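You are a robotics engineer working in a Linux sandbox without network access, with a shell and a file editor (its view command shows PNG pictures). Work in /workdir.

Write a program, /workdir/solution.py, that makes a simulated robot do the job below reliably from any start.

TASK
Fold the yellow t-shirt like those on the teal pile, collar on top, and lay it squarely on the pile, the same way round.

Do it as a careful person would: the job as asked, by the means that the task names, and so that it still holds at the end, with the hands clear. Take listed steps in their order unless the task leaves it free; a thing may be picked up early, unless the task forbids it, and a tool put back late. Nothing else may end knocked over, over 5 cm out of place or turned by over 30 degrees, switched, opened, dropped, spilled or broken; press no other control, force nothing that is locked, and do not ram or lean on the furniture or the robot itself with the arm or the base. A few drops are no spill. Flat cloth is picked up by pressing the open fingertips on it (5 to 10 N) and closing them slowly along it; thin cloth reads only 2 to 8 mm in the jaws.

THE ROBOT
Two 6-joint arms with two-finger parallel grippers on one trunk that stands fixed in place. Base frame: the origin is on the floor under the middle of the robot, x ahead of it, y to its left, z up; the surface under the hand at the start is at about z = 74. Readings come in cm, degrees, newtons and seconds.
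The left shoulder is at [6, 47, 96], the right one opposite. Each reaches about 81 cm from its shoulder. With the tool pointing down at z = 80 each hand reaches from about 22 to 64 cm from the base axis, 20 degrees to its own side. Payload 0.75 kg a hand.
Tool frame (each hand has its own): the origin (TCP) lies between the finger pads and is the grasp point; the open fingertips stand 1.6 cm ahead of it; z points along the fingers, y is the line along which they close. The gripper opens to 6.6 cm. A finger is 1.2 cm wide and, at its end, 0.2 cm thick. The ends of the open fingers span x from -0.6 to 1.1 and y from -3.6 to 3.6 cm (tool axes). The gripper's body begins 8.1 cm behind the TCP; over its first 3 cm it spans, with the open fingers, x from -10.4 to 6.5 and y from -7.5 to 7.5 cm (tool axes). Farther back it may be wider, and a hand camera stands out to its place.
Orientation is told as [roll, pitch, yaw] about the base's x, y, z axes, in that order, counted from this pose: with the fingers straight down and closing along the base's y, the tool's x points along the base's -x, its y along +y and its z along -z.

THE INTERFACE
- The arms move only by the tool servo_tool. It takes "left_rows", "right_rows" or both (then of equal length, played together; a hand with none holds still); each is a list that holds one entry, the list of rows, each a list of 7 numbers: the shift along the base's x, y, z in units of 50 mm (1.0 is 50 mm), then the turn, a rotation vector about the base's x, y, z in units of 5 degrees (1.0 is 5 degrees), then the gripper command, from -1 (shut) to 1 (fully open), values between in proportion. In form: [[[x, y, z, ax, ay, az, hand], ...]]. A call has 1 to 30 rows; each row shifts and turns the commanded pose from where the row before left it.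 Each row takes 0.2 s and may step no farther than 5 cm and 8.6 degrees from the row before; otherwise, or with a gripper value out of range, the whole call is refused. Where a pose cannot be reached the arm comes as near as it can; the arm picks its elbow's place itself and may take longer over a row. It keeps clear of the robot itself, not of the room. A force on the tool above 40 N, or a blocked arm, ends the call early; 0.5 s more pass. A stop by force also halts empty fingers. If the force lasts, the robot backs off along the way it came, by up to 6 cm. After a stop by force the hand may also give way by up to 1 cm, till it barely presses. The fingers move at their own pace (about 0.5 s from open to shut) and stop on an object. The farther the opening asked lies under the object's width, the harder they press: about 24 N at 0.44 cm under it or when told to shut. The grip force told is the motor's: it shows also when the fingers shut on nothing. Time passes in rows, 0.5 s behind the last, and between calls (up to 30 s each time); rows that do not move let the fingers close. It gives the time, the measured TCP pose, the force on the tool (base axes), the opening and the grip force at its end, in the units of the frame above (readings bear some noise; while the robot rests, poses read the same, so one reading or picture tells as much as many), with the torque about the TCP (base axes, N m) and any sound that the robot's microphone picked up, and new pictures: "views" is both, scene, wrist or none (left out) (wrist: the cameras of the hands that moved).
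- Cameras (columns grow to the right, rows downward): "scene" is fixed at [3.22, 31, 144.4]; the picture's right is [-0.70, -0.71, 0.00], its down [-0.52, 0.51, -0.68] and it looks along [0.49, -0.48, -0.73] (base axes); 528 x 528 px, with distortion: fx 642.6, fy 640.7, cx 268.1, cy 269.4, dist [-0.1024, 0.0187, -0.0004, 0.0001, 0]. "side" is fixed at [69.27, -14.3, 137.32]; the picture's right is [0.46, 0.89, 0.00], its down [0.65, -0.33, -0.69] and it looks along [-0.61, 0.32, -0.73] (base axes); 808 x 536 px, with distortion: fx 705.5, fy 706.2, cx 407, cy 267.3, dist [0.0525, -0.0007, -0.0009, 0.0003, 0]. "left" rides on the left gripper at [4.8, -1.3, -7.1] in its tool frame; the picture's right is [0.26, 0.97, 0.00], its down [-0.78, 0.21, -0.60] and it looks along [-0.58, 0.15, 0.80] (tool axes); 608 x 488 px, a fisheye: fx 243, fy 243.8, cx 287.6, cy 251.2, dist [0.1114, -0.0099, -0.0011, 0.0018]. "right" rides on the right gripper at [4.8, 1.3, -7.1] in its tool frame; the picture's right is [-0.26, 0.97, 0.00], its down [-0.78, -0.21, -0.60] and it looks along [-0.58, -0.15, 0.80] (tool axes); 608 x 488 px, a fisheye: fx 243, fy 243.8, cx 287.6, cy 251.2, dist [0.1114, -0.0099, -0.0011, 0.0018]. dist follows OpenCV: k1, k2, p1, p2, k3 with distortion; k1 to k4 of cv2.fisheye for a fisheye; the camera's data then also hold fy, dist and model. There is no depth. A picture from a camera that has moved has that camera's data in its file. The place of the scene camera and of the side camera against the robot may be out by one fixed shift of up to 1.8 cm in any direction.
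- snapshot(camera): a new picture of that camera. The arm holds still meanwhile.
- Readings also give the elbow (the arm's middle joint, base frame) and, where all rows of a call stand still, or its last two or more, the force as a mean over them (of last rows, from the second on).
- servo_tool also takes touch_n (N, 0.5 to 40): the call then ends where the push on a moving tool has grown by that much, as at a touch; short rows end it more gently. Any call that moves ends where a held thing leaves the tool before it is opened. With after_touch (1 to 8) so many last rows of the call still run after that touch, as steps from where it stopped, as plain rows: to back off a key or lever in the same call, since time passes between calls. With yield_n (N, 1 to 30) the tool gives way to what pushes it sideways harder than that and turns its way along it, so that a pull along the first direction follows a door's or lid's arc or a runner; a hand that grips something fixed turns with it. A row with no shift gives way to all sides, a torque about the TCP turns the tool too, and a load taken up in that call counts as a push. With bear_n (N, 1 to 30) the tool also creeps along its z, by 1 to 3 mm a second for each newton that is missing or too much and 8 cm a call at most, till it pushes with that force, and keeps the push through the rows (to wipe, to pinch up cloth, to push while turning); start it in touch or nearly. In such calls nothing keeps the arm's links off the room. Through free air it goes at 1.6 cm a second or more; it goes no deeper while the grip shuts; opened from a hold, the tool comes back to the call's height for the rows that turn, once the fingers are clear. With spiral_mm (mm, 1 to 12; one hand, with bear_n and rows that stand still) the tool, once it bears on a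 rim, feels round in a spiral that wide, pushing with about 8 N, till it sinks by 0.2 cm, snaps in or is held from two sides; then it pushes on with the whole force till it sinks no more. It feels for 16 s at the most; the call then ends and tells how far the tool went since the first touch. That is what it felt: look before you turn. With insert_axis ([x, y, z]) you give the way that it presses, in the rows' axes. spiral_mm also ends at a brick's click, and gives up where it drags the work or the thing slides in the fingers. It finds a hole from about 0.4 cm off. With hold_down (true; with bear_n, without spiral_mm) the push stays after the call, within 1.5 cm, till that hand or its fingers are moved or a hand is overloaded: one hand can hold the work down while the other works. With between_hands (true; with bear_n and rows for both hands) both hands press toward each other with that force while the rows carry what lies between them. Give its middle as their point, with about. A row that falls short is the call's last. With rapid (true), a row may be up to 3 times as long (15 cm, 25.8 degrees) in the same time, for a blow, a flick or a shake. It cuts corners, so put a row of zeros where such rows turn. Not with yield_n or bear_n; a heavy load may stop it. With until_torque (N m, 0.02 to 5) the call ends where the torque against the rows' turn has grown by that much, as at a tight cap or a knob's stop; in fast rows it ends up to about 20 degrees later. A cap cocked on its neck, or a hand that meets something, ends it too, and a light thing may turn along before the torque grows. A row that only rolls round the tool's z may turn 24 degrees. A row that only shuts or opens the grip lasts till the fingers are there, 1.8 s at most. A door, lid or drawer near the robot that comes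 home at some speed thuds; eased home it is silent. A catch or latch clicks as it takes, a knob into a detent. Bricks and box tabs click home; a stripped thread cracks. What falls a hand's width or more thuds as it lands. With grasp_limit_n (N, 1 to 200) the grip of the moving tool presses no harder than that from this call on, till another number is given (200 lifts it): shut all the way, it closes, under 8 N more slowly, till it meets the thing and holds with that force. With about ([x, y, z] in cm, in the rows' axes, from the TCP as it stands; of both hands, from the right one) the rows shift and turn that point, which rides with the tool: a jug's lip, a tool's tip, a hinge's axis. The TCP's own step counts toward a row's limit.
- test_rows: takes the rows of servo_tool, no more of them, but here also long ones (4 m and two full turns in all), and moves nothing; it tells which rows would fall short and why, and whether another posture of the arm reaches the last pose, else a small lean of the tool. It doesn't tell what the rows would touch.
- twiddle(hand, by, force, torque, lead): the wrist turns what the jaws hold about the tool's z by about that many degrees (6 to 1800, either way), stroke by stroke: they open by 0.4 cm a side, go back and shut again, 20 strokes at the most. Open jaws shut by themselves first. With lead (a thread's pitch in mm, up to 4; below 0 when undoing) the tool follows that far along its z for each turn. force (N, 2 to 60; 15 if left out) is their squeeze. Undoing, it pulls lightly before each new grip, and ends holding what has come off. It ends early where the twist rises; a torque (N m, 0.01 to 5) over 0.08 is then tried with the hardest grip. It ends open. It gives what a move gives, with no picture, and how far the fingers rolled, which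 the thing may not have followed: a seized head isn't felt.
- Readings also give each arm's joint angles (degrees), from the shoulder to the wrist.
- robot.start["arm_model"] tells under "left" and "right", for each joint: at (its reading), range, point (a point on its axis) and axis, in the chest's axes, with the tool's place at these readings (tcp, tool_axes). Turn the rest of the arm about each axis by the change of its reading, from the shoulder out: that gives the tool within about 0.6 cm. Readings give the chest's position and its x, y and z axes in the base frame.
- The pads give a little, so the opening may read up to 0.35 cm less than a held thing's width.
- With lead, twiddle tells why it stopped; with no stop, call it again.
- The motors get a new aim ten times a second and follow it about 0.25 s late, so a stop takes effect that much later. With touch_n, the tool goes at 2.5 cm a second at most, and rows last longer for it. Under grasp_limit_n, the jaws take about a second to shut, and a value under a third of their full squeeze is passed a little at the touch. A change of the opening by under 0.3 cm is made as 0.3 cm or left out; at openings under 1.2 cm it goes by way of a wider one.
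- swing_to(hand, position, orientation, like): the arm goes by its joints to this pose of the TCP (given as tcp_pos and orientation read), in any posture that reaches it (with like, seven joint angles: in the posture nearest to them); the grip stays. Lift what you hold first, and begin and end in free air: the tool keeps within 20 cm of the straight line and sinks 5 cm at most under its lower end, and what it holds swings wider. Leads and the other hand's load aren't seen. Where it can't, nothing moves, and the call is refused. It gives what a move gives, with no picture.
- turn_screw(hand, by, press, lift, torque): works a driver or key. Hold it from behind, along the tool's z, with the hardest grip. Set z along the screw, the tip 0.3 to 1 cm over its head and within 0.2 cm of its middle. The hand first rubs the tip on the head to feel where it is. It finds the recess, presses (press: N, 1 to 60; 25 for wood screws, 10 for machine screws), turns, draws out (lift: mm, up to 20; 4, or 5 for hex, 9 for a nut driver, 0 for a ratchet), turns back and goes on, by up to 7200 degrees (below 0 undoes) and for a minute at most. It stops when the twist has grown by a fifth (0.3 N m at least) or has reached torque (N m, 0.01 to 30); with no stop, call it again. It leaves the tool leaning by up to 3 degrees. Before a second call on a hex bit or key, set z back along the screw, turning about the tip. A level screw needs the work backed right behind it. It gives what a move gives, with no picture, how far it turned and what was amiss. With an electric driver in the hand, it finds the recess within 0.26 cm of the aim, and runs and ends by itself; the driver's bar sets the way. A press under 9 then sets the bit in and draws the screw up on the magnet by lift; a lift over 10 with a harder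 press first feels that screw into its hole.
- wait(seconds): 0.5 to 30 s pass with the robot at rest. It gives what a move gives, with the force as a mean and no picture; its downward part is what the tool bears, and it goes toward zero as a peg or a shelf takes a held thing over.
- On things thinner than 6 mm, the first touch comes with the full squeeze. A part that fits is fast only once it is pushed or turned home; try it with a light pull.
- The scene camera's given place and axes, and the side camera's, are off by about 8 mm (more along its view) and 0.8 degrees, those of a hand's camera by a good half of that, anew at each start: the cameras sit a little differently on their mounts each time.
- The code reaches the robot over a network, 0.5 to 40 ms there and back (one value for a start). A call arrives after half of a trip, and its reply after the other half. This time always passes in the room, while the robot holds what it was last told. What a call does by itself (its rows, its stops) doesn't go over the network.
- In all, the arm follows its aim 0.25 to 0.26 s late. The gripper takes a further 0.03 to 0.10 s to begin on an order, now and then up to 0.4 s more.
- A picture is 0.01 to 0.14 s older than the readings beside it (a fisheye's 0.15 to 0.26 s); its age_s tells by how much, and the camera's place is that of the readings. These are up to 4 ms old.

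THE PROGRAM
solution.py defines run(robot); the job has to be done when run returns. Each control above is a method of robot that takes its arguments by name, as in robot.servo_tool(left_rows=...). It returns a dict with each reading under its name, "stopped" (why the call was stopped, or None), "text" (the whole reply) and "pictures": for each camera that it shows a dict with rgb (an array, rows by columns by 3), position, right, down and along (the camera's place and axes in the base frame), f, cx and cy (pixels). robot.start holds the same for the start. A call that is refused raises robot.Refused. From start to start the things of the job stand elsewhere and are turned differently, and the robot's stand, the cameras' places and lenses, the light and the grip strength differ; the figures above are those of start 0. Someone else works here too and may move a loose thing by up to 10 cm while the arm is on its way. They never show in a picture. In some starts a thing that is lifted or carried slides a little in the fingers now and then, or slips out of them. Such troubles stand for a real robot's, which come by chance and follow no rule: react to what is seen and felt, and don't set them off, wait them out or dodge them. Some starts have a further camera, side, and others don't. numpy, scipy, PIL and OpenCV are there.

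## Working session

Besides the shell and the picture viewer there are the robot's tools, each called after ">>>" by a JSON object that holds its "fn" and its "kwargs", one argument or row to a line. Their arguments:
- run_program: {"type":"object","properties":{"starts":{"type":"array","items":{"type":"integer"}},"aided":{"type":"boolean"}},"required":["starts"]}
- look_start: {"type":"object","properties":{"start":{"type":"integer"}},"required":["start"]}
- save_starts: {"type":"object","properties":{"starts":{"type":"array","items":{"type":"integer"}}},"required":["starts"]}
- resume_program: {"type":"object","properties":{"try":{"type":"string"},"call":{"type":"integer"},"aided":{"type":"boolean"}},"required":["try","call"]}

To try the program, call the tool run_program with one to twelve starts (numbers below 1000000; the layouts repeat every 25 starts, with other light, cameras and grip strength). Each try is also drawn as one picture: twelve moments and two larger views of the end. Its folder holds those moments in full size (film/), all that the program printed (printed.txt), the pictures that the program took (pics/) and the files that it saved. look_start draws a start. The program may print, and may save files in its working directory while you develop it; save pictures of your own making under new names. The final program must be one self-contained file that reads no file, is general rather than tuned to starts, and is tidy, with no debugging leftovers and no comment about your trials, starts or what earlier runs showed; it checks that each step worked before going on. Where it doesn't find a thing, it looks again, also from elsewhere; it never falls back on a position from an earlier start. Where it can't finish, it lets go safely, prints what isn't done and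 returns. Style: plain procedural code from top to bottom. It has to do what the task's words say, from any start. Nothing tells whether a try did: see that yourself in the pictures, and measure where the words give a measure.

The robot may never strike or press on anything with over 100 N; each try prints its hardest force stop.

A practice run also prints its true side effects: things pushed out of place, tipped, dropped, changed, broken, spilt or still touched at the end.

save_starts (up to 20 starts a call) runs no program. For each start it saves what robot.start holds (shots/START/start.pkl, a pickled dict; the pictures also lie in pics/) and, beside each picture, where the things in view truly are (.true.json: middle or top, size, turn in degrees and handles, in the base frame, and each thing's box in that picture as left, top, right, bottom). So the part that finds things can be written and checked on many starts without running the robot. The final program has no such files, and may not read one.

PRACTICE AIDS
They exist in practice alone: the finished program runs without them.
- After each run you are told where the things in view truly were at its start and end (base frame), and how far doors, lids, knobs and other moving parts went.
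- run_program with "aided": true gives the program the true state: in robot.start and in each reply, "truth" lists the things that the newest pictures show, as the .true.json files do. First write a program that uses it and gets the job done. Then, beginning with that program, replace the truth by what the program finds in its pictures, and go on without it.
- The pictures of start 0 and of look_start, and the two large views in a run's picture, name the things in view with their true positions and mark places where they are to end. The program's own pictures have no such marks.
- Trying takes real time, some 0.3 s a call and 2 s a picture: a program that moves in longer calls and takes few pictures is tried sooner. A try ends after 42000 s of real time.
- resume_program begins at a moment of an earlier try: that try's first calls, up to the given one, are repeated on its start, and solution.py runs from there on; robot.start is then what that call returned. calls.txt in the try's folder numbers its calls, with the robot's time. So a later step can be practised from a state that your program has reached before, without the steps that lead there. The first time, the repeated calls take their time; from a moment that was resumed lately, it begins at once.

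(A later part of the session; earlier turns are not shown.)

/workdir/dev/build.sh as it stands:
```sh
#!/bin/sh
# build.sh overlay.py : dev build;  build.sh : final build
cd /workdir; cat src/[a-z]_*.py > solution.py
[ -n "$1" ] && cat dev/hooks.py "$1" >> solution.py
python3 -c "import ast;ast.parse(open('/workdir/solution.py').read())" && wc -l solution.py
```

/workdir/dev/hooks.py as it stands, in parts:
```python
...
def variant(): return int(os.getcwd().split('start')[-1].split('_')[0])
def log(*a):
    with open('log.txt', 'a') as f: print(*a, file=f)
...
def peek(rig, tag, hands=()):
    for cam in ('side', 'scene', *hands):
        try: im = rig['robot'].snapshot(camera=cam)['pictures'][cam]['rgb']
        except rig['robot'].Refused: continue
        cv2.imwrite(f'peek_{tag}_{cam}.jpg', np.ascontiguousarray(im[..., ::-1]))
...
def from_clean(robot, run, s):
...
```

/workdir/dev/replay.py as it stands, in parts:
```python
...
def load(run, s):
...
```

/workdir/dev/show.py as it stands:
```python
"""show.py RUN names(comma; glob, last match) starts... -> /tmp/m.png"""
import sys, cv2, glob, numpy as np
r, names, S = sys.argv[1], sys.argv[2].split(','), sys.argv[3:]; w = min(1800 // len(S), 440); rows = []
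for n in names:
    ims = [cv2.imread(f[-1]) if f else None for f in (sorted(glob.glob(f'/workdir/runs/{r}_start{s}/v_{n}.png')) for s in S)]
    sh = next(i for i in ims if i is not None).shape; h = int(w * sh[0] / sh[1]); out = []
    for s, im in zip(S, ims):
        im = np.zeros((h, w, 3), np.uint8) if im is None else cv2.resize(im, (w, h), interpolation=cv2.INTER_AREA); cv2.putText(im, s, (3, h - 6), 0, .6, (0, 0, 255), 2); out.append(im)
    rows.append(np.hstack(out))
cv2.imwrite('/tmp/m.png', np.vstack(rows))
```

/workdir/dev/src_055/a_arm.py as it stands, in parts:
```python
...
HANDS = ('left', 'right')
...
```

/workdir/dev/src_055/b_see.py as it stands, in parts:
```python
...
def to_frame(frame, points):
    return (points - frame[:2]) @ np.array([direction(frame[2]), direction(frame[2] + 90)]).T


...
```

>>> {"fn": "run_program", "kwargs": {
  "starts": [612,615,624,610,619,601,606,617,620,623,614,621]
}}

```text
start 612: the program ran to its end; ended at 333 s after 215 calls; force stops 0; side effects: none; picture: runs/055_start612/film.png
truly, at the start (base frame, cm): yellow t-shirt middle [44.1, 8.5, 74.2], its own corners (two of the hem, then the upper outer ends) [[22.0, -9.4, 74.2], [20.0, 23.8, 74.2], [54.1, 34.4, 74.3], [57.0, -16.0, 74.3]], the middle of its top edge [64.4, 9.7, 74.2], 100% lying open; folded teal t-shirt middle [49.0, -35.8, 77.1], turned -105.0 degrees; folded teal t-shirt middle [49.7, -36.9, 75.0], turned -107.0 degrees
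truly, at the end (base frame, cm): yellow t-shirt middle [48.5, -35.0, 79.3], its own corners (two of the hem, then the upper outer ends) [[60.0, -33.6, 79.7], [58.5, -39.7, 79.0], [50.4, -31.0, 79.1], [49.9, -39.3, 80.0]], the middle of its top edge [58.4, -36.3, 78.7], 28% lying open; folded teal t-shirt middle [49.9, -35.9, 77.1], turned -101.0 degrees; folded teal t-shirt middle [50.1, -36.3, 75.0], turned -99.0 degrees
The shirt is folded to 21.2 x 19.5 cm and lies on the pile, turned by 2 degrees, its edges within 1.1 cm of the pile's.

start 615: the program ran to its end; ended at 347 s after 228 calls; force stops 0; side effects: none; picture: runs/055_start615/film.png
truly, at the start (base frame, cm): yellow t-shirt middle [42.1, -0.4, 74.2], its own corners (two of the hem, then the upper outer ends) [[20.0, -18.4, 74.2], [18.0, 14.9, 74.2], [52.1, 25.5, 74.3], [55.1, -24.9, 74.3]], the middle of its top edge [62.4, 0.8, 74.2], 100% lying open; folded teal t-shirt middle [36.6, -46.7, 77.1], turned -110.0 degrees; folded teal t-shirt middle [37.2, -47.5, 75.0], turned -112.0 degrees
truly, at the end (base frame, cm): yellow t-shirt middle [34.2, -45.1, 79.4], its own corners (two of the hem, then the upper outer ends) [[46.7, -45.5, 79.3], [43.9, -54.0, 79.8], [36.8, -40.4, 79.9], [31.3, -43.3, 78.7]], the middle of its top edge [42.9, -48.3, 78.8], 30% lying open; folded teal t-shirt middle [36.0, -46.5, 77.1], turned -110.0 degrees; folded teal t-shirt middle [37.0, -46.7, 75.0], turned -111.0 degrees
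The shirt is folded to 22.1 x 19.7 cm and lies on the pile, turned by 1 degrees, its edges within 1.1 cm of the pile's.

start 624: the program ran to its end; ended at 361 s after 229 calls; force stops 0; side effects: none; picture: runs/055_start624/film.png
truly, at the start (base frame, cm): yellow t-shirt middle [42.9, 7.4, 74.2], its own corners (two of the hem, then the upper outer ends) [[20.0, -9.6, 74.2], [19.5, 23.7, 74.2], [54.0, 32.8, 74.3], [54.8, -17.6, 74.3]], the middle of its top edge [63.2, 7.7, 74.2], 100% lying open; folded teal t-shirt middle [35.1, -33.6, 77.1], turned -118.0 degrees; folded teal t-shirt middle [35.5, -34.3, 75.0], turned -120.0 degrees
truly, at the end (base frame, cm): yellow t-shirt middle [34.9, -32.8, 79.3], its own corners (two of the hem, then the upper outer ends) [[47.3, -34.4, 79.0], [43.0, -41.2, 79.3], [36.2, -31.0, 78.6], [33.9, -37.7, 79.5]], the middle of its top edge [43.5, -37.9, 78.7], 29% lying open; folded teal t-shirt middle [36.3, -33.4, 77.1], turned -120.0 degrees; folded teal t-shirt middle [37.1, -33.6, 75.0], turned -121.0 degrees
The shirt is folded to 21.4 x 19.9 cm and lies on the pile, turned by -0 degrees, its edges within 1.4 cm of the pile's.

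start 610: the program ran to its end; ended at 382 s after 241 calls; force stops 0; side effects: none; picture: runs/055_start610/film.png
truly, at the start (base frame, cm): yellow t-shirt middle [42.5, -1.2, 74.2], its own corners (two of the hem, then the upper outer ends) [[19.5, -18.0, 74.2], [19.2, 15.3, 74.2], [53.8, 24.1, 74.3], [54.2, -26.3, 74.3]], the middle of its top edge [62.8, -1.1, 74.2], 100% lying open; folded teal t-shirt middle [29.7, -39.9, 77.1], turned -88.0 degrees; folded teal t-shirt middle [30.9, -40.6, 75.0], turned -90.0 degrees
truly, at the end (base frame, cm): yellow t-shirt middle [29.0, -39.8, 79.3], its own corners (two of the hem, then the upper outer ends) [[41.5, -36.1, 79.4], [41.3, -41.9, 79.7], [30.1, -34.7, 79.7], [28.1, -41.4, 78.6]], the middle of its top edge [37.9, -38.7, 79.2], 29% lying open; folded teal t-shirt middle [31.3, -39.8, 77.1], turned -87.0 degrees; folded teal t-shirt middle [32.9, -39.5, 75.0], turned -88.0 degrees
The shirt is folded to 22.6 x 18.8 cm and lies on the pile, turned by -2 degrees, its edges within 1.1 cm of the pile's.

start 619: the program ran to its end; ended at 413 s after 252 calls; force stops 0; side effects: none; picture: runs/055_start619/film.png
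truly, at the start (base frame, cm): yellow t-shirt middle [43.1, 13.5, 74.2], its own corners (two of the hem, then the upper outer ends) [[21.9, -5.6, 74.2], [18.3, 27.5, 74.2], [51.7, 39.8, 74.3], [57.3, -10.4, 74.3]], the middle of its top edge [63.3, 15.7, 74.2], 100% lying open; folded teal t-shirt middle [35.7, -31.8, 77.1], turned -55.0 degrees; folded teal t-shirt middle [36.9, -32.2, 75.0], turned -58.0 degrees
truly, at the end (base frame, cm): yellow t-shirt middle [34.4, -33.2, 79.4], its own corners (two of the hem, then the upper outer ends) [[40.1, -21.7, 80.2], [45.1, -27.6, 79.5], [33.1, -29.6, 79.0], [39.0, -35.1, 80.1]], the middle of its top edge [41.6, -27.2, 79.1], 29% lying open; folded teal t-shirt middle [36.1, -32.0, 77.1], turned -53.0 degrees; folded teal t-shirt middle [36.2, -32.3, 75.0], turned -53.0 degrees
The shirt is folded to 22.0 x 20.1 cm and lies on the pile, turned by 2 degrees, its edges within 1.1 cm of the pile's.

start 601: the program ran to its end; ended at 101 s after 83 calls; force stops 0; side effects: none; picture: runs/055_start601/film.png
truly, at the start (base frame, cm): yellow t-shirt middle [42.6, 10.3, 74.2], its own corners (two of the hem, then the upper outer ends) [[18.4, -4.8, 74.2], [20.6, 28.4, 74.2], [55.7, 34.7, 74.3], [52.4, -15.7, 74.3]], the middle of its top edge [62.8, 8.9, 74.2], 100% lying open; folded teal t-shirt middle [49.2, -30.9, 77.1], turned -86.0 degrees
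truly, at the end (base frame, cm): yellow t-shirt middle [46.2, 9.7, 74.4], its own corners (two of the hem, then the upper outer ends) [[24.0, 1.3, 75.0], [22.3, 21.7, 74.2], [56.5, 32.4, 74.2], [56.2, 13.3, 75.6]], the middle of its top edge [66.5, 7.7, 74.2], 79% lying open; folded teal t-shirt middle [49.2, -30.9, 77.1], turned -86.0 degrees; folded teal t-shirt middle [50.6, -31.5, 75.0], turned -89.0 degrees
Not done: folding the shirt onto the pile, since an arm was stopped on its way.

start 606: the program ran to its end; ended at 337 s after 215 calls; force stops 0; side effects: none; picture: runs/055_start606/film.png
truly, at the start (base frame, cm): yellow t-shirt middle [43.5, 6.5, 74.2], its own corners (two of the hem, then the upper outer ends) [[20.5, -10.3, 74.2], [20.2, 22.9, 74.2], [54.8, 31.8, 74.3], [55.2, -18.6, 74.3]], the middle of its top edge [63.8, 6.7, 74.2], 100% lying open; folded teal t-shirt middle [50.3, -36.5, 77.1], turned -104.0 degrees; folded teal t-shirt middle [51.0, -37.7, 75.0], turned -107.0 degrees
truly, at the end (base frame, cm): yellow t-shirt middle [49.1, -35.5, 79.3], its own corners (two of the hem, then the upper outer ends) [[61.3, -32.9, 79.6], [60.6, -40.0, 79.3], [49.0, -30.9, 79.0], [50.7, -41.4, 79.5]], the middle of its top edge [58.4, -37.1, 78.7], 28% lying open; folded teal t-shirt middle [50.7, -36.1, 77.1], turned -100.0 degrees; folded teal t-shirt middle [50.9, -36.7, 75.0], turned -98.0 degrees
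The shirt is folded to 22.1 x 18.6 cm and lies on the pile, turned by 1 degrees, its edges within 0.8 cm of the pile's.

start 617: the program ran to its end; ended at 355 s after 229 calls; force stops 0; side effects: none; picture: runs/055_start617/film.png
truly, at the start (base frame, cm): yellow t-shirt middle [42.1, -3.5, 74.2], its own corners (two of the hem, then the upper outer ends) [[19.9, -21.3, 74.2], [18.1, 11.9, 74.2], [52.2, 22.3, 74.3], [54.7, -28.0, 74.2]], the middle of its top edge [62.4, -2.4, 74.2], 100% lying open; folded teal t-shirt middle [44.9, -43.3, 77.1], turned -116.0 degrees; folded teal t-shirt middle [45.4, -44.0, 75.0], turned -118.0 degrees
truly, at the end (base frame, cm): yellow t-shirt middle [42.3, -42.3, 79.3], its own corners (two of the hem, then the upper outer ends) [[54.1, -43.7, 79.3], [50.0, -51.7, 79.7], [46.2, -38.0, 81.0], [41.0, -41.8, 79.0]], the middle of its top edge [51.6, -46.1, 78.8], 29% lying open; folded teal t-shirt middle [44.0, -43.3, 77.1], turned -116.0 degrees; folded teal t-shirt middle [44.9, -43.2, 75.0], turned -117.0 degrees
The shirt is folded to 21.3 x 20.4 cm and lies on the pile, turned by -1 degrees, its edges within 1.9 cm of the pile's.

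start 620: the program ran to its end; ended at 351 s after 216 calls; force stops 0; side effects: none; picture: runs/055_start620/film.png
truly, at the start (base frame, cm): yellow t-shirt middle [43.5, 4.5, 74.2], its own corners (two of the hem, then the upper outer ends) [[20.2, -11.9, 74.2], [20.5, 21.4, 74.2], [55.3, 29.6, 74.3], [54.7, -20.9, 74.3]], the middle of its top edge [63.8, 4.3, 74.2], 100% lying open; folded teal t-shirt middle [50.8, -39.5, 77.1], turned -69.0 degrees; folded teal t-shirt middle [52.1, -39.7, 75.0], turned -71.0 degrees
truly, at the end (base frame, cm): yellow t-shirt middle [49.9, -39.6, 79.4], its own corners (two of the hem, then the upper outer ends) [[60.5, -32.2, 79.6], [61.2, -36.5, 79.1], [46.1, -36.8, 79.0], [52.9, -40.6, 79.3]], the middle of its top edge [58.9, -36.6, 79.3], 27% lying open; folded teal t-shirt middle [51.5, -39.4, 77.1], turned -69.0 degrees; folded teal t-shirt middle [51.6, -39.4, 75.0], turned -69.0 degrees
The shirt is folded to 22.2 x 18.1 cm and lies on the pile, turned by 3 degrees, its edges within 0.2 cm of the pile's.

start 623: the program ran to its end; ended at 313 s after 202 calls; force stops 0; side effects: none; picture: runs/055_start623/film.png
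truly, at the start (base frame, cm): yellow t-shirt middle [41.4, 2.0, 74.2], its own corners (two of the hem, then the upper outer ends) [[18.1, -14.4, 74.2], [18.5, 18.9, 74.2], [53.2, 27.1, 74.3], [52.6, -23.4, 74.3]], the middle of its top edge [61.7, 1.7, 74.2], 100% lying open; folded teal t-shirt middle [41.4, -46.9, 77.1], turned -103.0 degrees
truly, at the end (base frame, cm): yellow t-shirt middle [39.4, -47.0, 79.3], its own corners (two of the hem, then the upper outer ends) [[51.4, -45.2, 79.0], [49.5, -52.8, 79.2], [41.6, -44.5, 78.6], [42.9, -50.4, 79.8]], the middle of its top edge [49.1, -49.4, 78.7], 29% lying open; folded teal t-shirt middle [40.8, -47.4, 77.1], turned -103.0 degrees; folded teal t-shirt middle [42.0, -48.0, 75.0], turned -104.0 degrees
The shirt is folded to 21.2 x 20.4 cm and lies on the pile, turned by 1 degrees, its edges within 1.5 cm of the pile's.

start 614: the program ran to its end; ended at 353 s after 230 calls; force stops 0; side effects: none; picture: runs/055_start614/film.png
truly, at the start (base frame, cm): yellow t-shirt middle [41.5, -1.2, 74.2], its own corners (two of the hem, then the upper outer ends) [[18.7, -18.4, 74.2], [18.0, 14.9, 74.2], [52.4, 24.3, 74.3], [53.6, -26.2, 74.3]], the middle of its top edge [61.8, -0.7, 74.2], 100% lying open; folded teal t-shirt middle [40.8, -47.0, 77.1], turned -73.0 degrees; folded teal t-shirt middle [42.1, -47.0, 75.0], turned -76.0 degrees
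truly, at the end (base frame, cm): yellow t-shirt middle [38.1, -46.8, 79.3], its own corners (two of the hem, then the upper outer ends) [[46.8, -38.5, 80.4], [50.8, -46.8, 79.3], [38.8, -42.7, 80.0], [38.7, -47.2, 78.6]], the middle of its top edge [47.3, -43.3, 79.0], 29% lying open; folded teal t-shirt middle [39.9, -46.7, 77.1], turned -72.0 degrees; folded teal t-shirt middle [41.1, -46.1, 75.0], turned -74.0 degrees
The shirt is folded to 21.7 x 20.8 cm and lies on the pile, turned by 2 degrees, its edges within 2.1 cm of the pile's.

start 621: the program ran to its end; ended at 347 s after 215 calls; force stops 0; side effects: none; picture: runs/055_start621/film.png
truly, at the start (base frame, cm): yellow t-shirt middle [43.9, 4.4, 74.2], its own corners (two of the hem, then the upper outer ends) [[19.0, -9.5, 74.2], [22.8, 23.6, 74.2], [58.2, 28.2, 74.3], [52.4, -22.0, 74.3]], the middle of its top edge [64.1, 2.1, 74.2], 100% lying open; folded teal t-shirt middle [35.8, -42.1, 77.1], turned -80.0 degrees; folded teal t-shirt middle [37.2, -42.0, 75.0], turned -82.0 degrees
truly, at the end (base frame, cm): yellow t-shirt middle [34.4, -42.7, 79.3], its own corners (two of the hem, then the upper outer ends) [[44.1, -35.2, 80.1], [45.9, -43.3, 79.4], [35.4, -38.5, 79.0], [37.0, -47.6, 79.5]], the middle of its top edge [44.2, -41.3, 78.7], 28% lying open; folded teal t-shirt middle [35.4, -42.4, 77.1], turned -79.0 degrees; folded teal t-shirt middle [36.7, -41.7, 75.0], turned -81.0 degrees
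The shirt is folded to 21.4 x 19.9 cm and lies on the pile, turned by -2 degrees, its edges within 1.3 cm of the pile's.
```

>>> {"fn": "save_starts", "kwargs": {
  "starts": [612,615,624,610,619,601,606,617,620,623,614,621]
}}

```text
shots/612: start.pkl, pics/000_scene.true.json, pics/000_right.true.json, pics/000_left.true.json, pics/000_side.true.json
shots/615: start.pkl, pics/000_scene.true.json, pics/000_right.true.json, pics/000_left.true.json, pics/000_side.true.json
shots/624: start.pkl, pics/000_scene.true.json, pics/000_right.true.json, pics/000_left.true.json, pics/000_side.true.json
shots/610: start.pkl, pics/000_scene.true.json, pics/000_right.true.json, pics/000_left.true.json, pics/000_side.true.json
shots/619: start.pkl, pics/000_scene.true.json, pics/000_right.true.json, pics/000_left.true.json, pics/000_side.true.json
shots/601: start.pkl, pics/000_scene.true.json, pics/000_right.true.json, pics/000_left.true.json, pics/000_side.true.json
shots/606: start.pkl, pics/000_scene.true.json, pics/000_right.true.json, pics/000_left.true.json, pics/000_side.true.json
shots/617: start.pkl, pics/000_scene.true.json, pics/000_right.true.json, pics/000_left.true.json, pics/000_side.true.json
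shots/620: start.pkl, pics/000_scene.true.json, pics/000_right.true.json, pics/000_left.true.json, pics/000_side.true.json
shots/623: start.pkl, pics/000_scene.true.json, pics/000_right.true.json, pics/000_left.true.json, pics/000_side.true.json
shots/614: start.pkl, pics/000_scene.true.json, pics/000_right.true.json, pics/000_left.true.json, pics/000_side.true.json
shots/621: start.pkl, pics/000_scene.true.json, pics/000_right.true.json, pics/000_left.true.json, pics/000_side.true.json
```

```bash
cd /workdir; (OMP_NUM_THREADS=1 python3 dev/replay.py 055 612 615 624 610 619 601 > /tmp/r1.txt 2>&1 & OMP_NUM_THREADS=1 python3 dev/replay.py 055 606 617 620 623 614 621 > /tmp/r2.txt 2>&1; wait); cat /tmp/r1.txt /tmp/r2.txt | sed -E 's/pile\[[^]]*\]/P/g; s/load\[[^]]*\] /L /g' ; python3 dev/show.py 055 'strip*,load1,load*' 612 615 624 610 619 601 && cp /tmp/m.png /tmp/m1.png; python3 dev/show.py 055 'strip*,load1,load*' 606 617 620 623 614 621; sed -n 60,90p runs/055_start601/calls.txt | tr '\n' ';'
```

```text
612 0.8 P flat flat 58r 59l half half 98l 99r strip 120l 121r packet[31.3 -3.5 177.4][20.5 19.4] packet[53.5 2.9 50.5][20.8 19.5] P 166r P P 199l 200r 213l 214r load[39 -23 37][21.3 19.5] rel[-0.7 0.7] L load[50 -35 -10]
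615 0.8 P flat flat flat 74l 75r half half 115r 116l strip 136l 137r packet[32.3 3.3 175.3][21.5 19.8] packet[53.2 3.2 52.5][21.5 19.6] P 180r P P 211l 212r 226l 227r load[39 -22 33][22.1 19.7] rel[-0.7 0.7] L load[36 -46 -19]
624 0.8 P flat flat flat 75r 76l half half 115l 116r strip 137l 138r packet[32.3 -3.9 178.8][21 19.8] packet[53.1 3.5 49.7][20.8 19.7] P 181r P P 212l 213r 226l 227r load[38 -23 27][21.4 19.8] rel[-0.7 -0.1] L load[35 -33 -30]
610 0.9 P flat flat flat 75l 76r half half 116r 117l strip 137l 138r packet[31.4 2.5 170.4][21.8 19.5] packet[53.5 3.2 51.6][21.9 18.8] P 181r P P P 227l 228r 241l 242r load[39 -23 27][22.5 18.8] rel[-0.9 -0.1] L load[30 -40 1]
619 0.8 P flat flat 58r 59l half half 98l 99r strip 120l 121r packet[31.3 -2.5 182.9][21.4 19.1] packet[53.2 3.3 51.3][21.7 19.4] P 166r P P P 212l 213r 227l 228r load[39 -23 33][22.1 20.1] rel[-0.5 -0.1] L L L load[36 -32 40]
601 1.1 P flat flat flat 74r 75l half
606 1.0 P flat flat 58r 59l half half 99l 100r strip 121l 122r packet[31.6 -4 177 ][21.3 18.9] packet[53.3 3 48.4][21.6 18.7] P 167r P P 199l 200r 213l 214r load[39 -23 36][22.1 18.5] rel[-0.7 0.1] L load[50 -36 -8]
617 1.0 P flat flat flat 75l 76r half half 115r 116l strip 137l 138r packet[32.8 3.5 177.3][20.7 19.8] packet[53.4 3.1 52.5][21.1 19.9] P 182r P P 213l 214r 228l 229r load[38 -23 33][21.3 20.4] rel[-1.2 0.1] L load[44 -44 -27]
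620 0.8 P flat flat 57r 58l half half 98l 99r strip 120l 121r packet[31.8 -3.2 179.5][21.5 18 ] packet[53.5 2.9 51 ][21.7 17.9] P 167r P P 198l 199r 213l 214r load[38 -23 36][22.2 18.1] rel[-0.2 0.1] L load[51 -39 25]
623 1.0 P flat flat 58r 59l half half 99l 100r strip 121l 122r packet[32.8 -2.7 179 ][20.5 19.3] packet[54 3 52.1][20.8 19.5] P 167r P 184l 185r 198l 199r load[39 -23 31][21.1 20.3] rel[-0.7 -0 ] L load[40 -47 -13]
614 0.8 P flat flat flat 76l 77r half half 116r 117l strip 138l 139r packet[33.4 3.5 178.4][21.1 19.8] packet[53.4 2.9 53.3][21.1 19.8] P 183r P P 214l 215r 229l 230r load[38 -23 35][21.6 20.8] rel[-0.7 0.5] L load[39 -46 20]
621 0.9 P flat flat 58r 59l half half 99l 100r strip 121l 122r packet[31.7 -3.1 180.8][20.4 19.9] packet[53.4 2.5 51.2][20.4 19 ] P 168r P P 198l 199r 213l 214r load[39 -22 20][21.3 19.9] rel[-0.1 -0.4] L load[36 -43 9]
60 65.2 s snapshot;61 66.9 s servo_tool;62 69.4 s servo_tool;63 69.4 s snapshot;64 69.5 s snapshot;65 70.8 s servo_tool;66 71.7 s servo_tool;67 73.2 s servo_tool;68 77.6 s servo_tool;69 78.5 s servo_tool;70 81.6 s servo_tool;71 82.9 s servo_tool;72 85.1 s servo_tool;73 88.8 s servo_tool;74 90.1 s servo_tool;75 90.1 s snapshot;76 90.2 s snapshot;77 92.2 s servo_tool;78 92.2 s snapshot;79 92.2 s snapshot;80 94.0 s servo_tool;81 96.9 s servo_tool;82 100.5 s servo_tool;83 101.2 s servo_tool;
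```

View /tmp/m1.png

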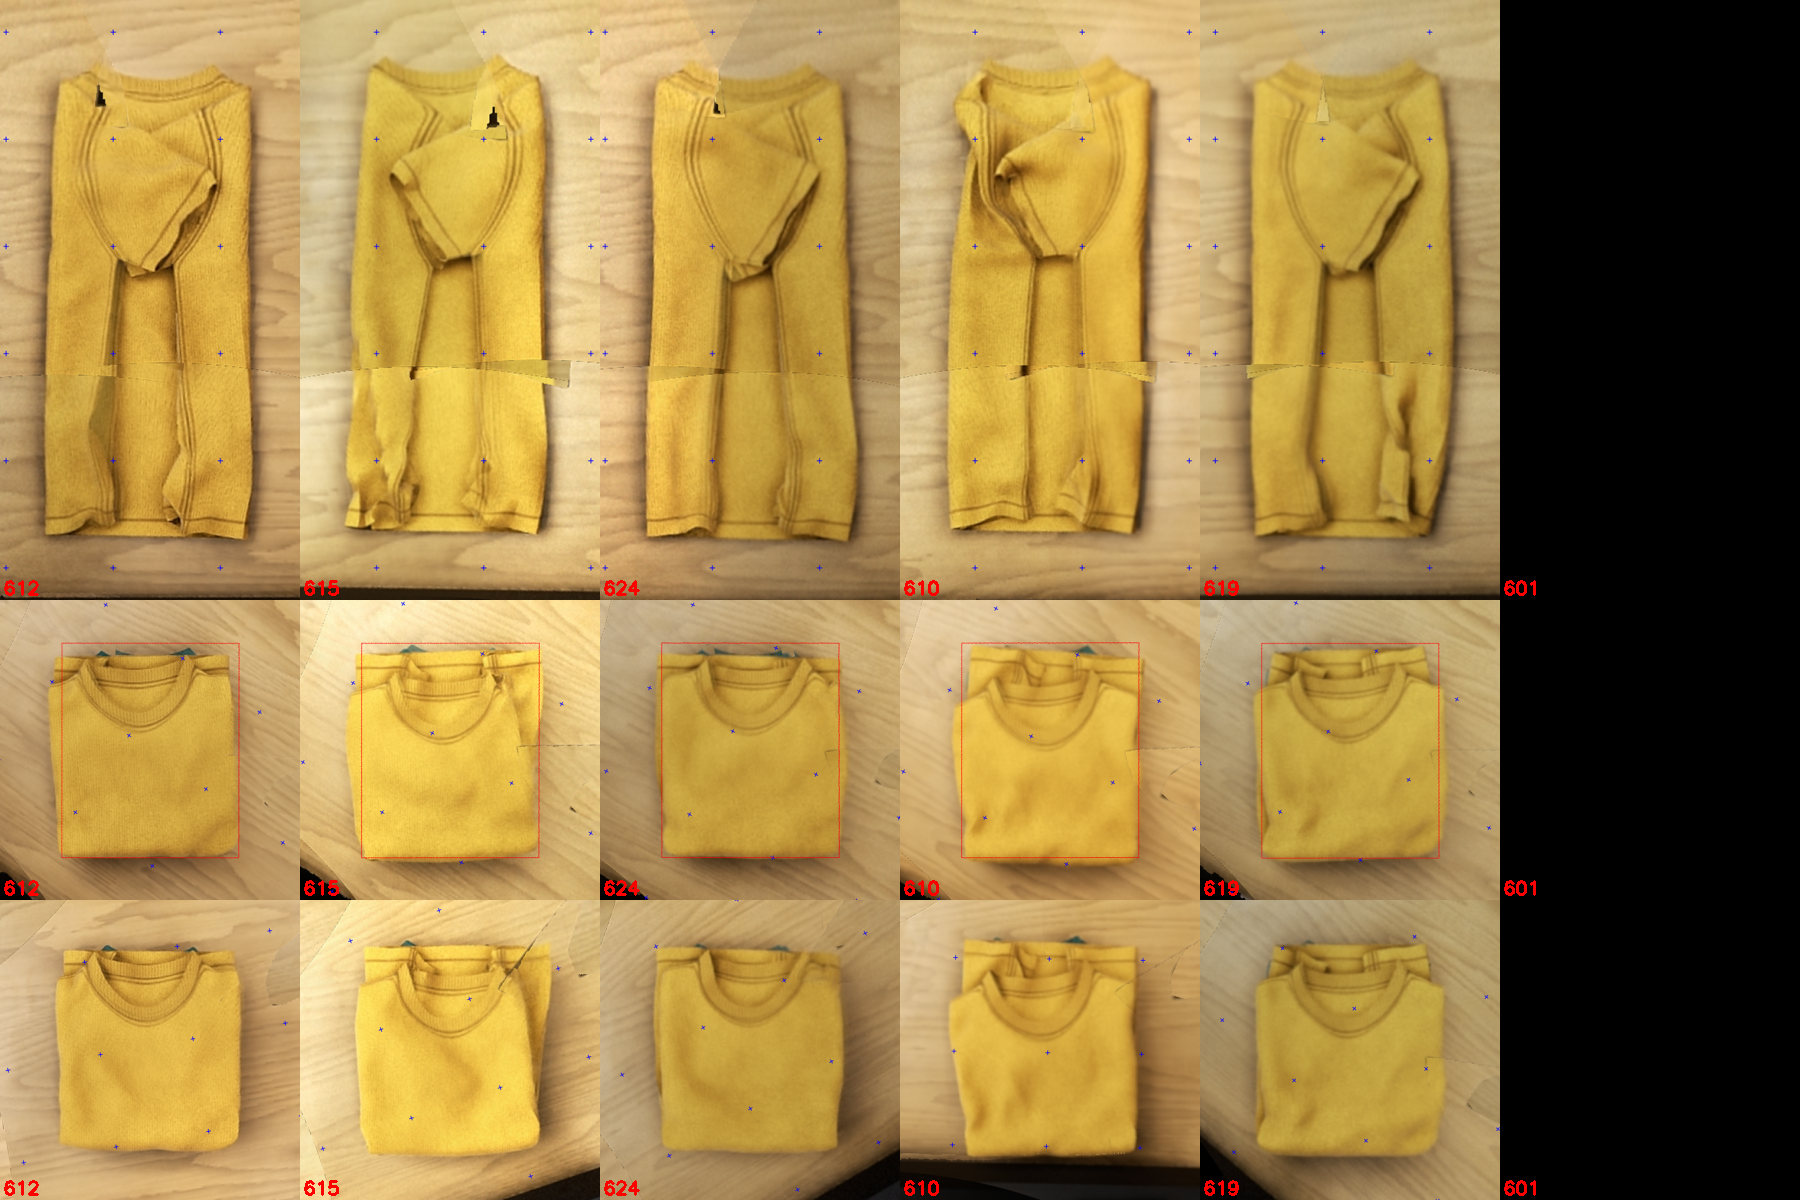

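View /tmp/m.png

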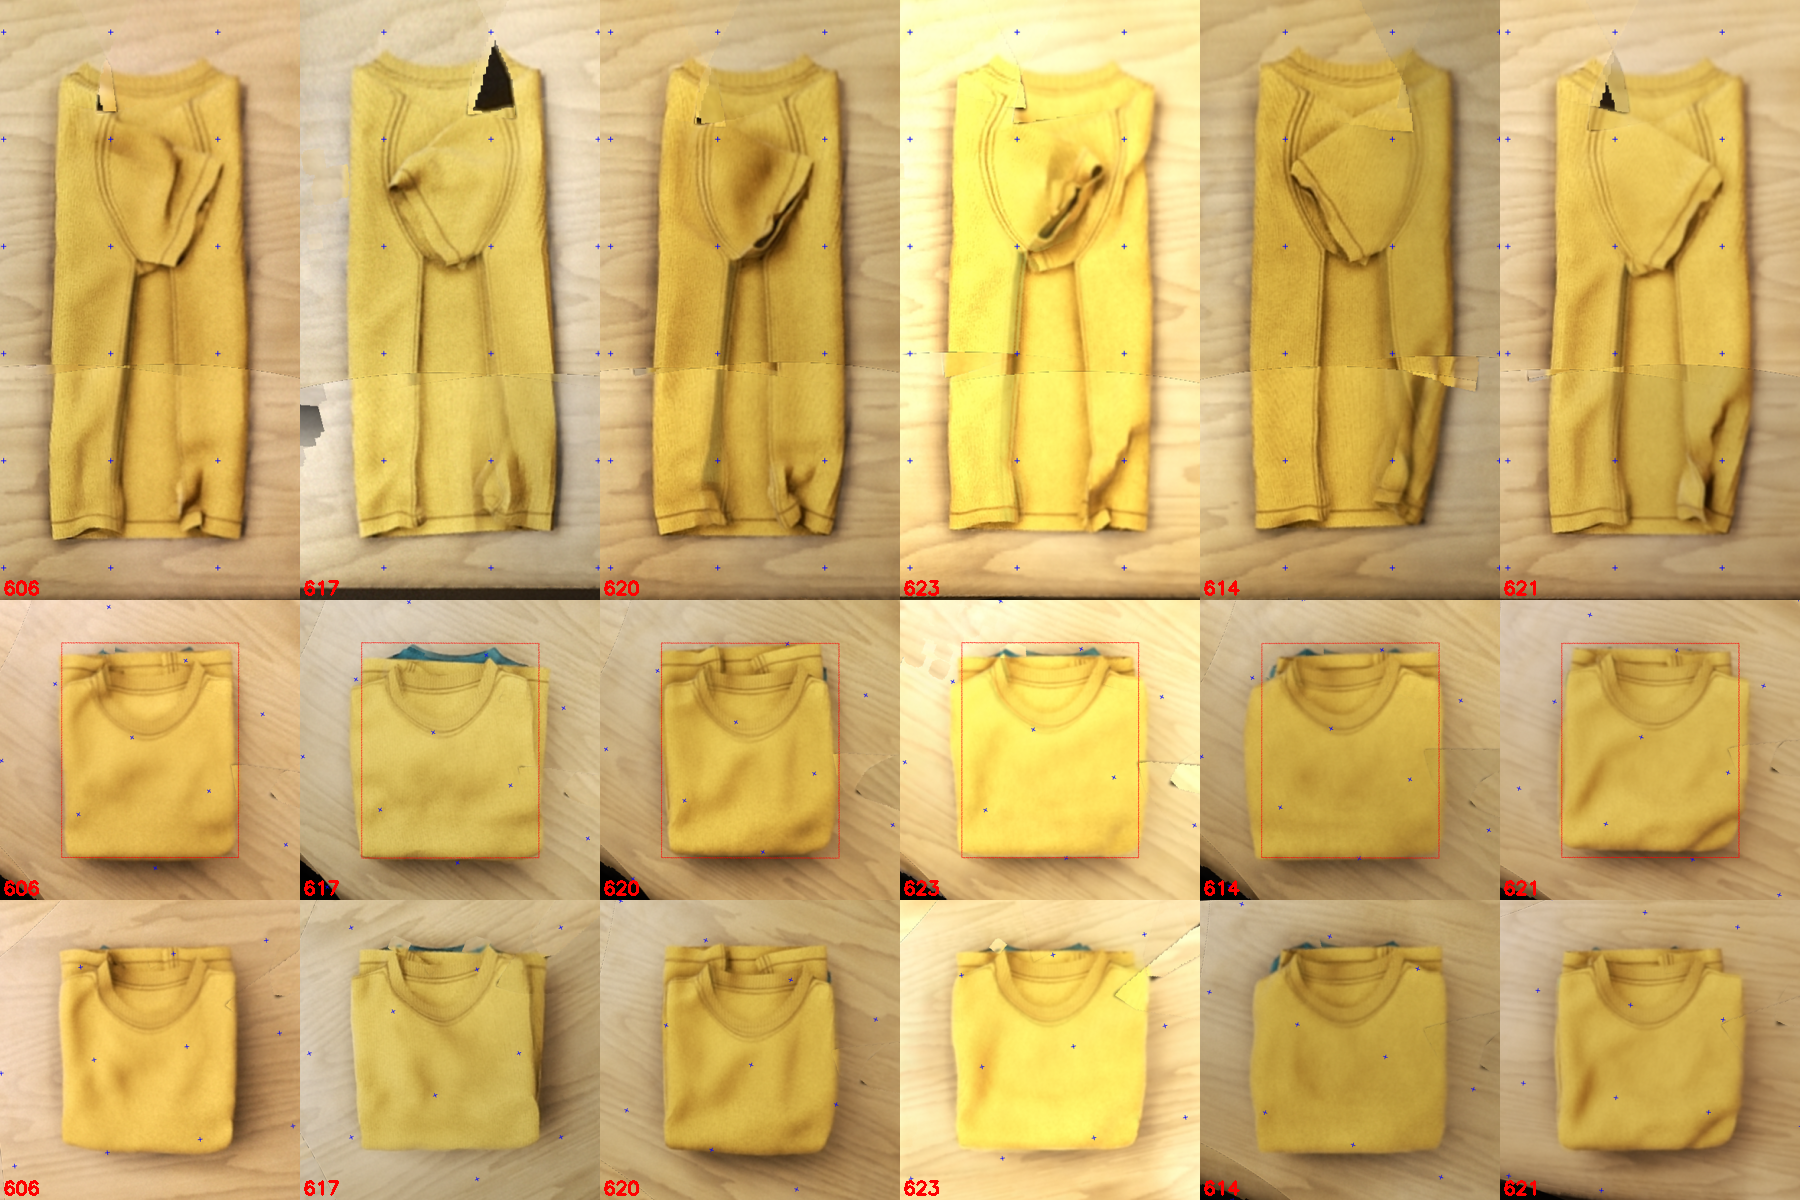

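```bash
cd /workdir; cat > dev/e28.py <<'E'
def run(robot):
    print(robot.start['text'])
    rig, out = from_clean(robot, '055', variant())
    for h in HANDS: print(rig[h]['place'], rig[h]['flaws'])
    peek(rig, 'a')
E
dev/build.sh dev/e28.py; python3 - <<'E'
import glob,re,ast,pickle
exec(''.join(open(f).read() for f in sorted(glob.glob('/workdir/src/*.py'))))
np.set_printoptions(precision=1,suppress=True,linewidth=200)
R=[]
for f in sorted(glob.glob('runs/054_*/log.txt')+glob.glob('runs/03[16]_*/log.txt')):
    s=open(f).read(); m=re.search(r"truth packet1 \d+ (.*)",s)
    if not m: continue
    t=ast.literal_eval(m.group(1)); d=pickle.load(open(f[:-7]+'packet1.pkl','rb')); sh=d['shirt']; p=d['packet']
    n=to_frame(sh['frame'],np.array(t['neck'][:2])); held=re.findall(r"\(([\d.]+),",re.findall(r"HELD.*",s[:m.start()])[-1])
    print(f[5:17],sh['frame'],'neck',n,'box',to_frame(sh['frame'],p['frame'][:2]),p['size'],'folds',sh['folds'][1],sh['folds'][-1],held, [x[1] for x in re.findall(r'edge (\w) \S+ (\S+)',s[:m.start()])[-6:]]); R.append([sh['frame'][1],*n])
R=np.array(R)
for k in (R[:,0]>0,R[:,0]<0): print(k.sum(),R[k].mean(0),R[k].std(0))
E
```

```text
1423 solution.py
031_start100 [22.7 -2.6 -2.2] neck [0.3 1.6] box [ 8.5 -0.3] [21.2 18.7] folds [8.6 8.7 8. ] [9.6 9.3 8.2] ['0.22', '0.3'] ['0.8', '0.7', '0.1', '0.0', '-0.1', '0.1']
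031_start102 [23.2 -2.  -3.3] neck [0.4 1.5] box [ 8.2 -0.5] [21.2 19.9] folds [8.6 9.  8.3] [11.2  9.9  8.1] ['0.28', '0.32'] ['0.1', '0.6', '0.4', '0.4', '-0.1', '0.2']
031_start105 [23.2 -3.3  0. ] neck [0.2 0.3] box [9.3 0. ] [21.  20.3] folds [9.7 9.3 8.8] [9.2 9.4 8.4] ['0.25', '0.25'] ['0.6', '0.4', '-0.3', '0.6', '0.1', '-0.1']
031_start106 [22.8 -3.8  2.7] neck [ 0.2 -0.1] box [ 8.4 -0.9] [21.6 19.9] folds [9.8 9.3 8.4] [8.1 8.9 9.7] ['0.32', '0.4'] ['0.2', '-0.4', '0.3', '0.0', '0.0', '0.0']
031_start107 [23.1 -2.8 -1.7] neck [0.2 1.8] box [ 9.5 -0.1] [21.1 19.1] folds [9.9 9.1 7.2] [8.8 9.2 8.9] ['0.3', '0.49'] ['0.1', '0.6', '0.4', '-0.2', '-0.1', '0.0']
031_start108 [23.3 -2.1 -4.3] neck [0.  1.1] box [9.3 0.2] [21.  22.2] folds [12.1  8.7  9.2] [10.5 10.1  8.8] ['0.21', '0.3'] ['0.1', '0.0', '0.0', '0.2', '0.2', '-0.1']
031_start111 [23.3 -2.4 -3.2] neck [1.3 0.2] box [ 9.  -0.8] [21.2 20.8] folds [8.1 9.5 8.6] [ 7.6 10.3  8.9] ['0.15', '0.34'] ['0.9', '-0.1', '0.0', '0.2', '-0.1', '0.2']
031_start113 [22.8 -3.7  0.3] neck [-1.   0.5] box [ 9.2 -0.1] [20.9 20.5] folds [9.5 9.8 9.2] [9.3 9.5 9.2] ['0.31', '0.31'] ['-0.2', '-0.3', '0.3', '0.0', '0.0', '0.0']
031_start114 [23.4  3.4  0.9] neck [-0.1 -0.6] box [ 8.3 -0.5] [21.4 19.8] folds [ 9.3 10.   8.6] [7.9 9.9 9.5] ['0.3', '0.55'] ['0.3', '-0.4', '0.3', '-0.4', '-0.3', '0.3']
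031_start116 [22.8 -1.6 -4.2] neck [-1.1  0.6] box [9.1 0.7] [20.8 19.4] folds [9.8 9.3 8.9] [8.7 9.4 8.9] ['0.3', '0.29'] ['0.2', '0.3', '-0.2', '0.1', '0.0', '0.0']
031_start123 [23.2 -3.5  0.2] neck [ 0.  -0.6] box [9.3 0.4] [20.9 18.8] folds [9.5 9.7 9.3] [7.8 8.8 8.4] ['0.27', '0.3'] ['0.3', '0.3', '-0.1', '0.9', '-0.2', '0.1']
036_start112 [23.3 -2.4 -2.5] neck [0.4 1.1] box [ 9.  -0.1] [20.9 19.7] folds [8.5 9.3 9.3] [10.1  9.6  8.5] ['0.34', '0.29'] ['0.4', '0.4', '-0.5', '0.0', '0.1', '0.0']
036_start115 [23.6  4.5 -0.4] neck [-1.1  0.4] box [ 8.4 -0.3] [21.3 19.9] folds [11.4  8.6  8.2] [ 9.1 10.4  9.1] ['0.29', '0.29'] ['0.3', '-0.6', '-0.2', '0.0', '0.2', '-0.1']
036_start118 [23.1 -2.8 -0.9] neck [-0.5  0.8] box [ 8.6 -1. ] [20.7 20. ] folds [9.4 9.1 7.8] [10.7  9.7  8.8] ['0.32', '0.3'] ['0.4', '0.6', '0.0', '0.2', '0.2', '-0.1']
036_start120 [22.8 -3.2 -0.9] neck [0.4 0.9] box [ 9.3 -0.9] [21.1 19.4] folds [9.4 9.3 8.5] [10.2  9.5  8.8] ['0.3', '0.46'] ['0.9', '-0.1', '0.0', '0.0', '0.1', '0.0']
036_start122 [23.  -3.8  1.7] neck [0.7 0.6] box [ 9.1 -0.3] [21.1 20.2] folds [10.1  9.1  8. ] [9.8 9.6 9. ] ['0.26', '0.32'] ['0.7', '0.6', '-0.3', '0.3', '-0.1', '0.1']
036_start133 [23.4 -3.7  1.3] neck [-0.4  0.6] box [9.1 0.2] [20.7 19.9] folds [9.3 9.5 8.4] [9.6 9.3 9.2] ['0.3', '0.35'] ['0.4', '0.5', '-0.4', '0.2', '0.1', '0.0']
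036_start134 [22.5 -3.4  0.4] neck [-0.5  1. ] box [ 9.1 -0.7] [20.7 20.8] folds [9.5 8.8 7.7] [9.9 9.5 9.1] ['0.32', '0.29'] ['0.4', '0.7', '0.2', '0.4', '-0.1', '0.0']
036_start135 [23.   3.   0.9] neck [-0.3  0.1] box [ 8.6 -0.1] [20.8 20.4] folds [9.3 9.4 8.6] [8.  9.5 8.6] ['0.25', '0.29'] ['0.8', '0.0', '0.0', '0.8', '0.3', '-0.2']
036_start141 [23.  -3.5  0.3] neck [-1.  -0.2] box [9.2 0.1] [20.8 19.2] folds [10.2  9.3  8.7] [8.4 9.5 8.7] ['0.35', '0.25'] ['0.4', '0.2', '-0.1', '0.4', '0.2', '-0.2']
036_start144 [23.2 -2.4 -1.2] neck [-0.6  0.1] box [ 8.2 -0.5] [21.3 20.8] folds [10.   9.8  9.1] [8.6 9.2 9.2] ['0.29', '0.27'] ['0.0', '-0.4', '0.2', '0.2', '0.0', '0.0']
036_start429 [23.1 -2.8 -1.7] neck [-1.2 -0.4] box [ 9.6 -0.2] [20.7 20.2] folds [10.3  9.5  9. ] [10.1  9.9  9.7] ['0.38', '0.29'] ['0.1', '0.1', '-0.1', '0.1', '0.0', '0.0']
054_start504 [22.7 -2.8 -1.7] neck [-0.9  0.3] box [ 9.5 -0.2] [20.8 19.6] folds [9.2 9.2 8.9] [10.7  9.6  9. ] ['0.25', '0.46'] ['0.8', '0.1', '0.0', '0.0', '-0.1', '0.1']
054_start506 [23.  -3.  -1.4] neck [-0.6  1. ] box [ 9.4 -0.2] [20.9 20. ] folds [8.9 9.1 8. ] [9.9 9.6 8.6] ['0.41', '0.34'] ['0.1', '0.3', '0.2', '0.5', '0.2', '-0.2']
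054_start508 [22.9 -3.7  1.4] neck [-0.6  1.7] box [ 9.  -0.6] [20.9 20.1] folds [9.  9.2 8.8] [10.9  9.7  8.9] ['0.25', '0.31'] ['0.4', '0.6', '-0.5', '-0.2', '-0.2', '0.2']
054_start510 [23.1  4.1 -1.1] neck [-0.2 -0.3] box [ 8.5 -0.2] [21.1 19.4] folds [8.6 9.1 8.5] [10.3  9.2  9. ] ['0.28', '0.5'] ['0.4', '0.3', '-0.3', '-0.2', '0.3', '-0.1']
054_start512 [22.9 -3.4  0.4] neck [-0.8  0.1] box [ 7.4 -0. ] [21.4 18.9] folds [9.3 9.5 8.7] [7.7 9.5 8.8] ['0.27', '0.34'] ['0.6', '0.6', '-0.7', '0.2', '-0.1', '0.1']
054_start516 [22.6 -4.1  0.5] neck [-1.7  0. ] box [8.9 0. ] [20.7 20.2] folds [9.4 9.8 8.6] [10.   9.4  9.3] ['0.36', '0.34'] ['1.0', '0.6', '-0.7', '0.1', '-0.2', '0.2']
054_start517 [23.2  3.9  0.1] neck [-0.7  0.2] box [ 9.5 -0.6] [21.  21.5] folds [9.5 9.4 8.1] [8.4 9.5 9.1] ['0.38', '0.46'] ['0.6', '0.0', '0.0', '0.2', '0.4', '-0.3']
054_start518 [22.7 -3.4 -0. ] neck [-0.6  0.9] box [ 8.2 -0.2] [21.5 19.4] folds [9.6 9.1 8.1] [10.3  9.4  9. ] ['0.3', '0.2'] ['0.6', '0.5', '-0.3', '-0.1', '0.0', '0.0']
054_start520 [22.9 -3.3 -0.7] neck [-0.1  0.5] box [ 9.1 -0.8] [21.1 19.6] folds [9.1 9.1 8.4] [10.6  9.6  8.8] ['0.31', '0.28'] ['0.6', '0.2', '0.0', '0.3', '0.2', '-0.1']
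054_start521 [23.1 -3.3  2.4] neck [-0.8  0.9] box [8.2 0.4] [21.5 19.7] folds [8.8 8.8 8.5] [8.7 9.6 8.7] ['0.3', '0.26'] ['1.0', '0.6', '-0.7', '-0.2', '0.8', '-0.4']
054_start522 [23.  -3.5  0.7] neck [-1.7  1.2] box [ 8.7 -0.2] [20.5 19. ] folds [9.7 8.4 7.6] [7.7 9.7 8.6] ['0.26', '0.3'] ['0.0', '0.5', '0.3', '0.3', '0.3', '-0.2']
054_start523 [22.9 -4.1  2. ] neck [0.6 1.4] box [ 8.3 -0.3] [21.5 18.6] folds [6.8 9.7 7.8] [9.1 9.1 8.5] ['0.37', '0.32'] ['0.5', '1.0', '0.1', '0.1', '0.0', '0.0']
5 [ 3.8 -0.5 -0. ] [0.5 0.4 0.4]
29 [-3.1 -0.3  0.7] [0.6 0.7 0.6]
```

>>> {"fn": "resume_program", "kwargs": {
  "try": "055_start601",
  "call": 81
}}

```text
start 601: the program ran to its end; ended at 98 s after 3 calls; force stops 0; side effects: none; picture: runs/057_start601/film.png
truly, at the start (base frame, cm): yellow t-shirt middle [42.6, 10.3, 74.2], its own corners (two of the hem, then the upper outer ends) [[18.4, -4.8, 74.2], [20.6, 28.4, 74.2], [55.7, 34.7, 74.3], [52.4, -15.7, 74.3]], the middle of its top edge [62.8, 8.9, 74.2], 100% lying open; folded teal t-shirt middle [49.2, -30.9, 77.1], turned -86.0 degrees
truly, at the end (base frame, cm): yellow t-shirt middle [46.2, 9.7, 74.4], its own corners (two of the hem, then the upper outer ends) [[24.0, 1.3, 75.0], [22.3, 21.7, 74.2], [56.5, 32.4, 74.2], [56.2, 13.3, 75.6]], the middle of its top edge [66.5, 7.7, 74.2], 79% lying open; folded teal t-shirt middle [49.2, -30.9, 77.1], turned -86.0 degrees; folded teal t-shirt middle [50.6, -31.5, 75.0], turned -89.0 degrees
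time: 96.9
left_tcp_pos: [31.78, 0.67, 87.76]
left_orientation: [-1.9, -12.1, -86.1]
left_ft_force: [-3.2, 5.6, -0.6]
left_wrist_torque: [-0.06, -0.06, 0.0]
left_opening: 0.0
left_grip_force: 25.5
left_joint angles: [58.2, 33.4, 0.0, 77.1, 8.4, 60.0, -31.7]
left_elbow: [17.3, 28.8, 117.81]
right_tcp_pos: [56.47, 0.84, 87.39]
right_orientation: [3.7, -44.5, 19.4]
right_ft_force: [-5.5, -7.2, 0.9]
right_wrist_torque: [-0.07, 0.13, -0.09]
right_opening: 0.0
right_grip_force: 25.2
right_joint angles: [48.1, 52.7, 0.0, 52.3, -28.2, 36.2, 44.2]
right_elbow: [24.42, -26.6, 109.39]
right hand out of reach, approached as far as the arm can: row 12 (row 12: the arm would meet the other arm; short by 1.5 cm and 2.0 degrees)
left joints allow a turn about the tool's z of: [140.0, 0.0]
right joints allow a turn about the tool's z of: [130.0, -220.0]
chest position: [0.02, 0.02, 96.01]
chest axes: [[1.0, 0.0, 0.0], [0.0, 1.0, 0.0], [0.0, 0.0, 1.0]]
[ 32.17   0.73  86.57 -86.3   12.2   -1.8    6.6 ] [-0.35  0.05 -0.43  0.75 -0.28 -0.04 -0.09 -1.32  0.14 -1.41 -0.91  1.99  0.    1.25 -1.25]
[57.91  0.67 86.72 19.4  44.6   3.7   6.6 ] [ 0.36 -0.98  0.12 -0.03 -0.02 -0.08 -0.58  0.08 -0.52  0.34  0.54 -3.28 -0.44  0.35  0.7 ]
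```

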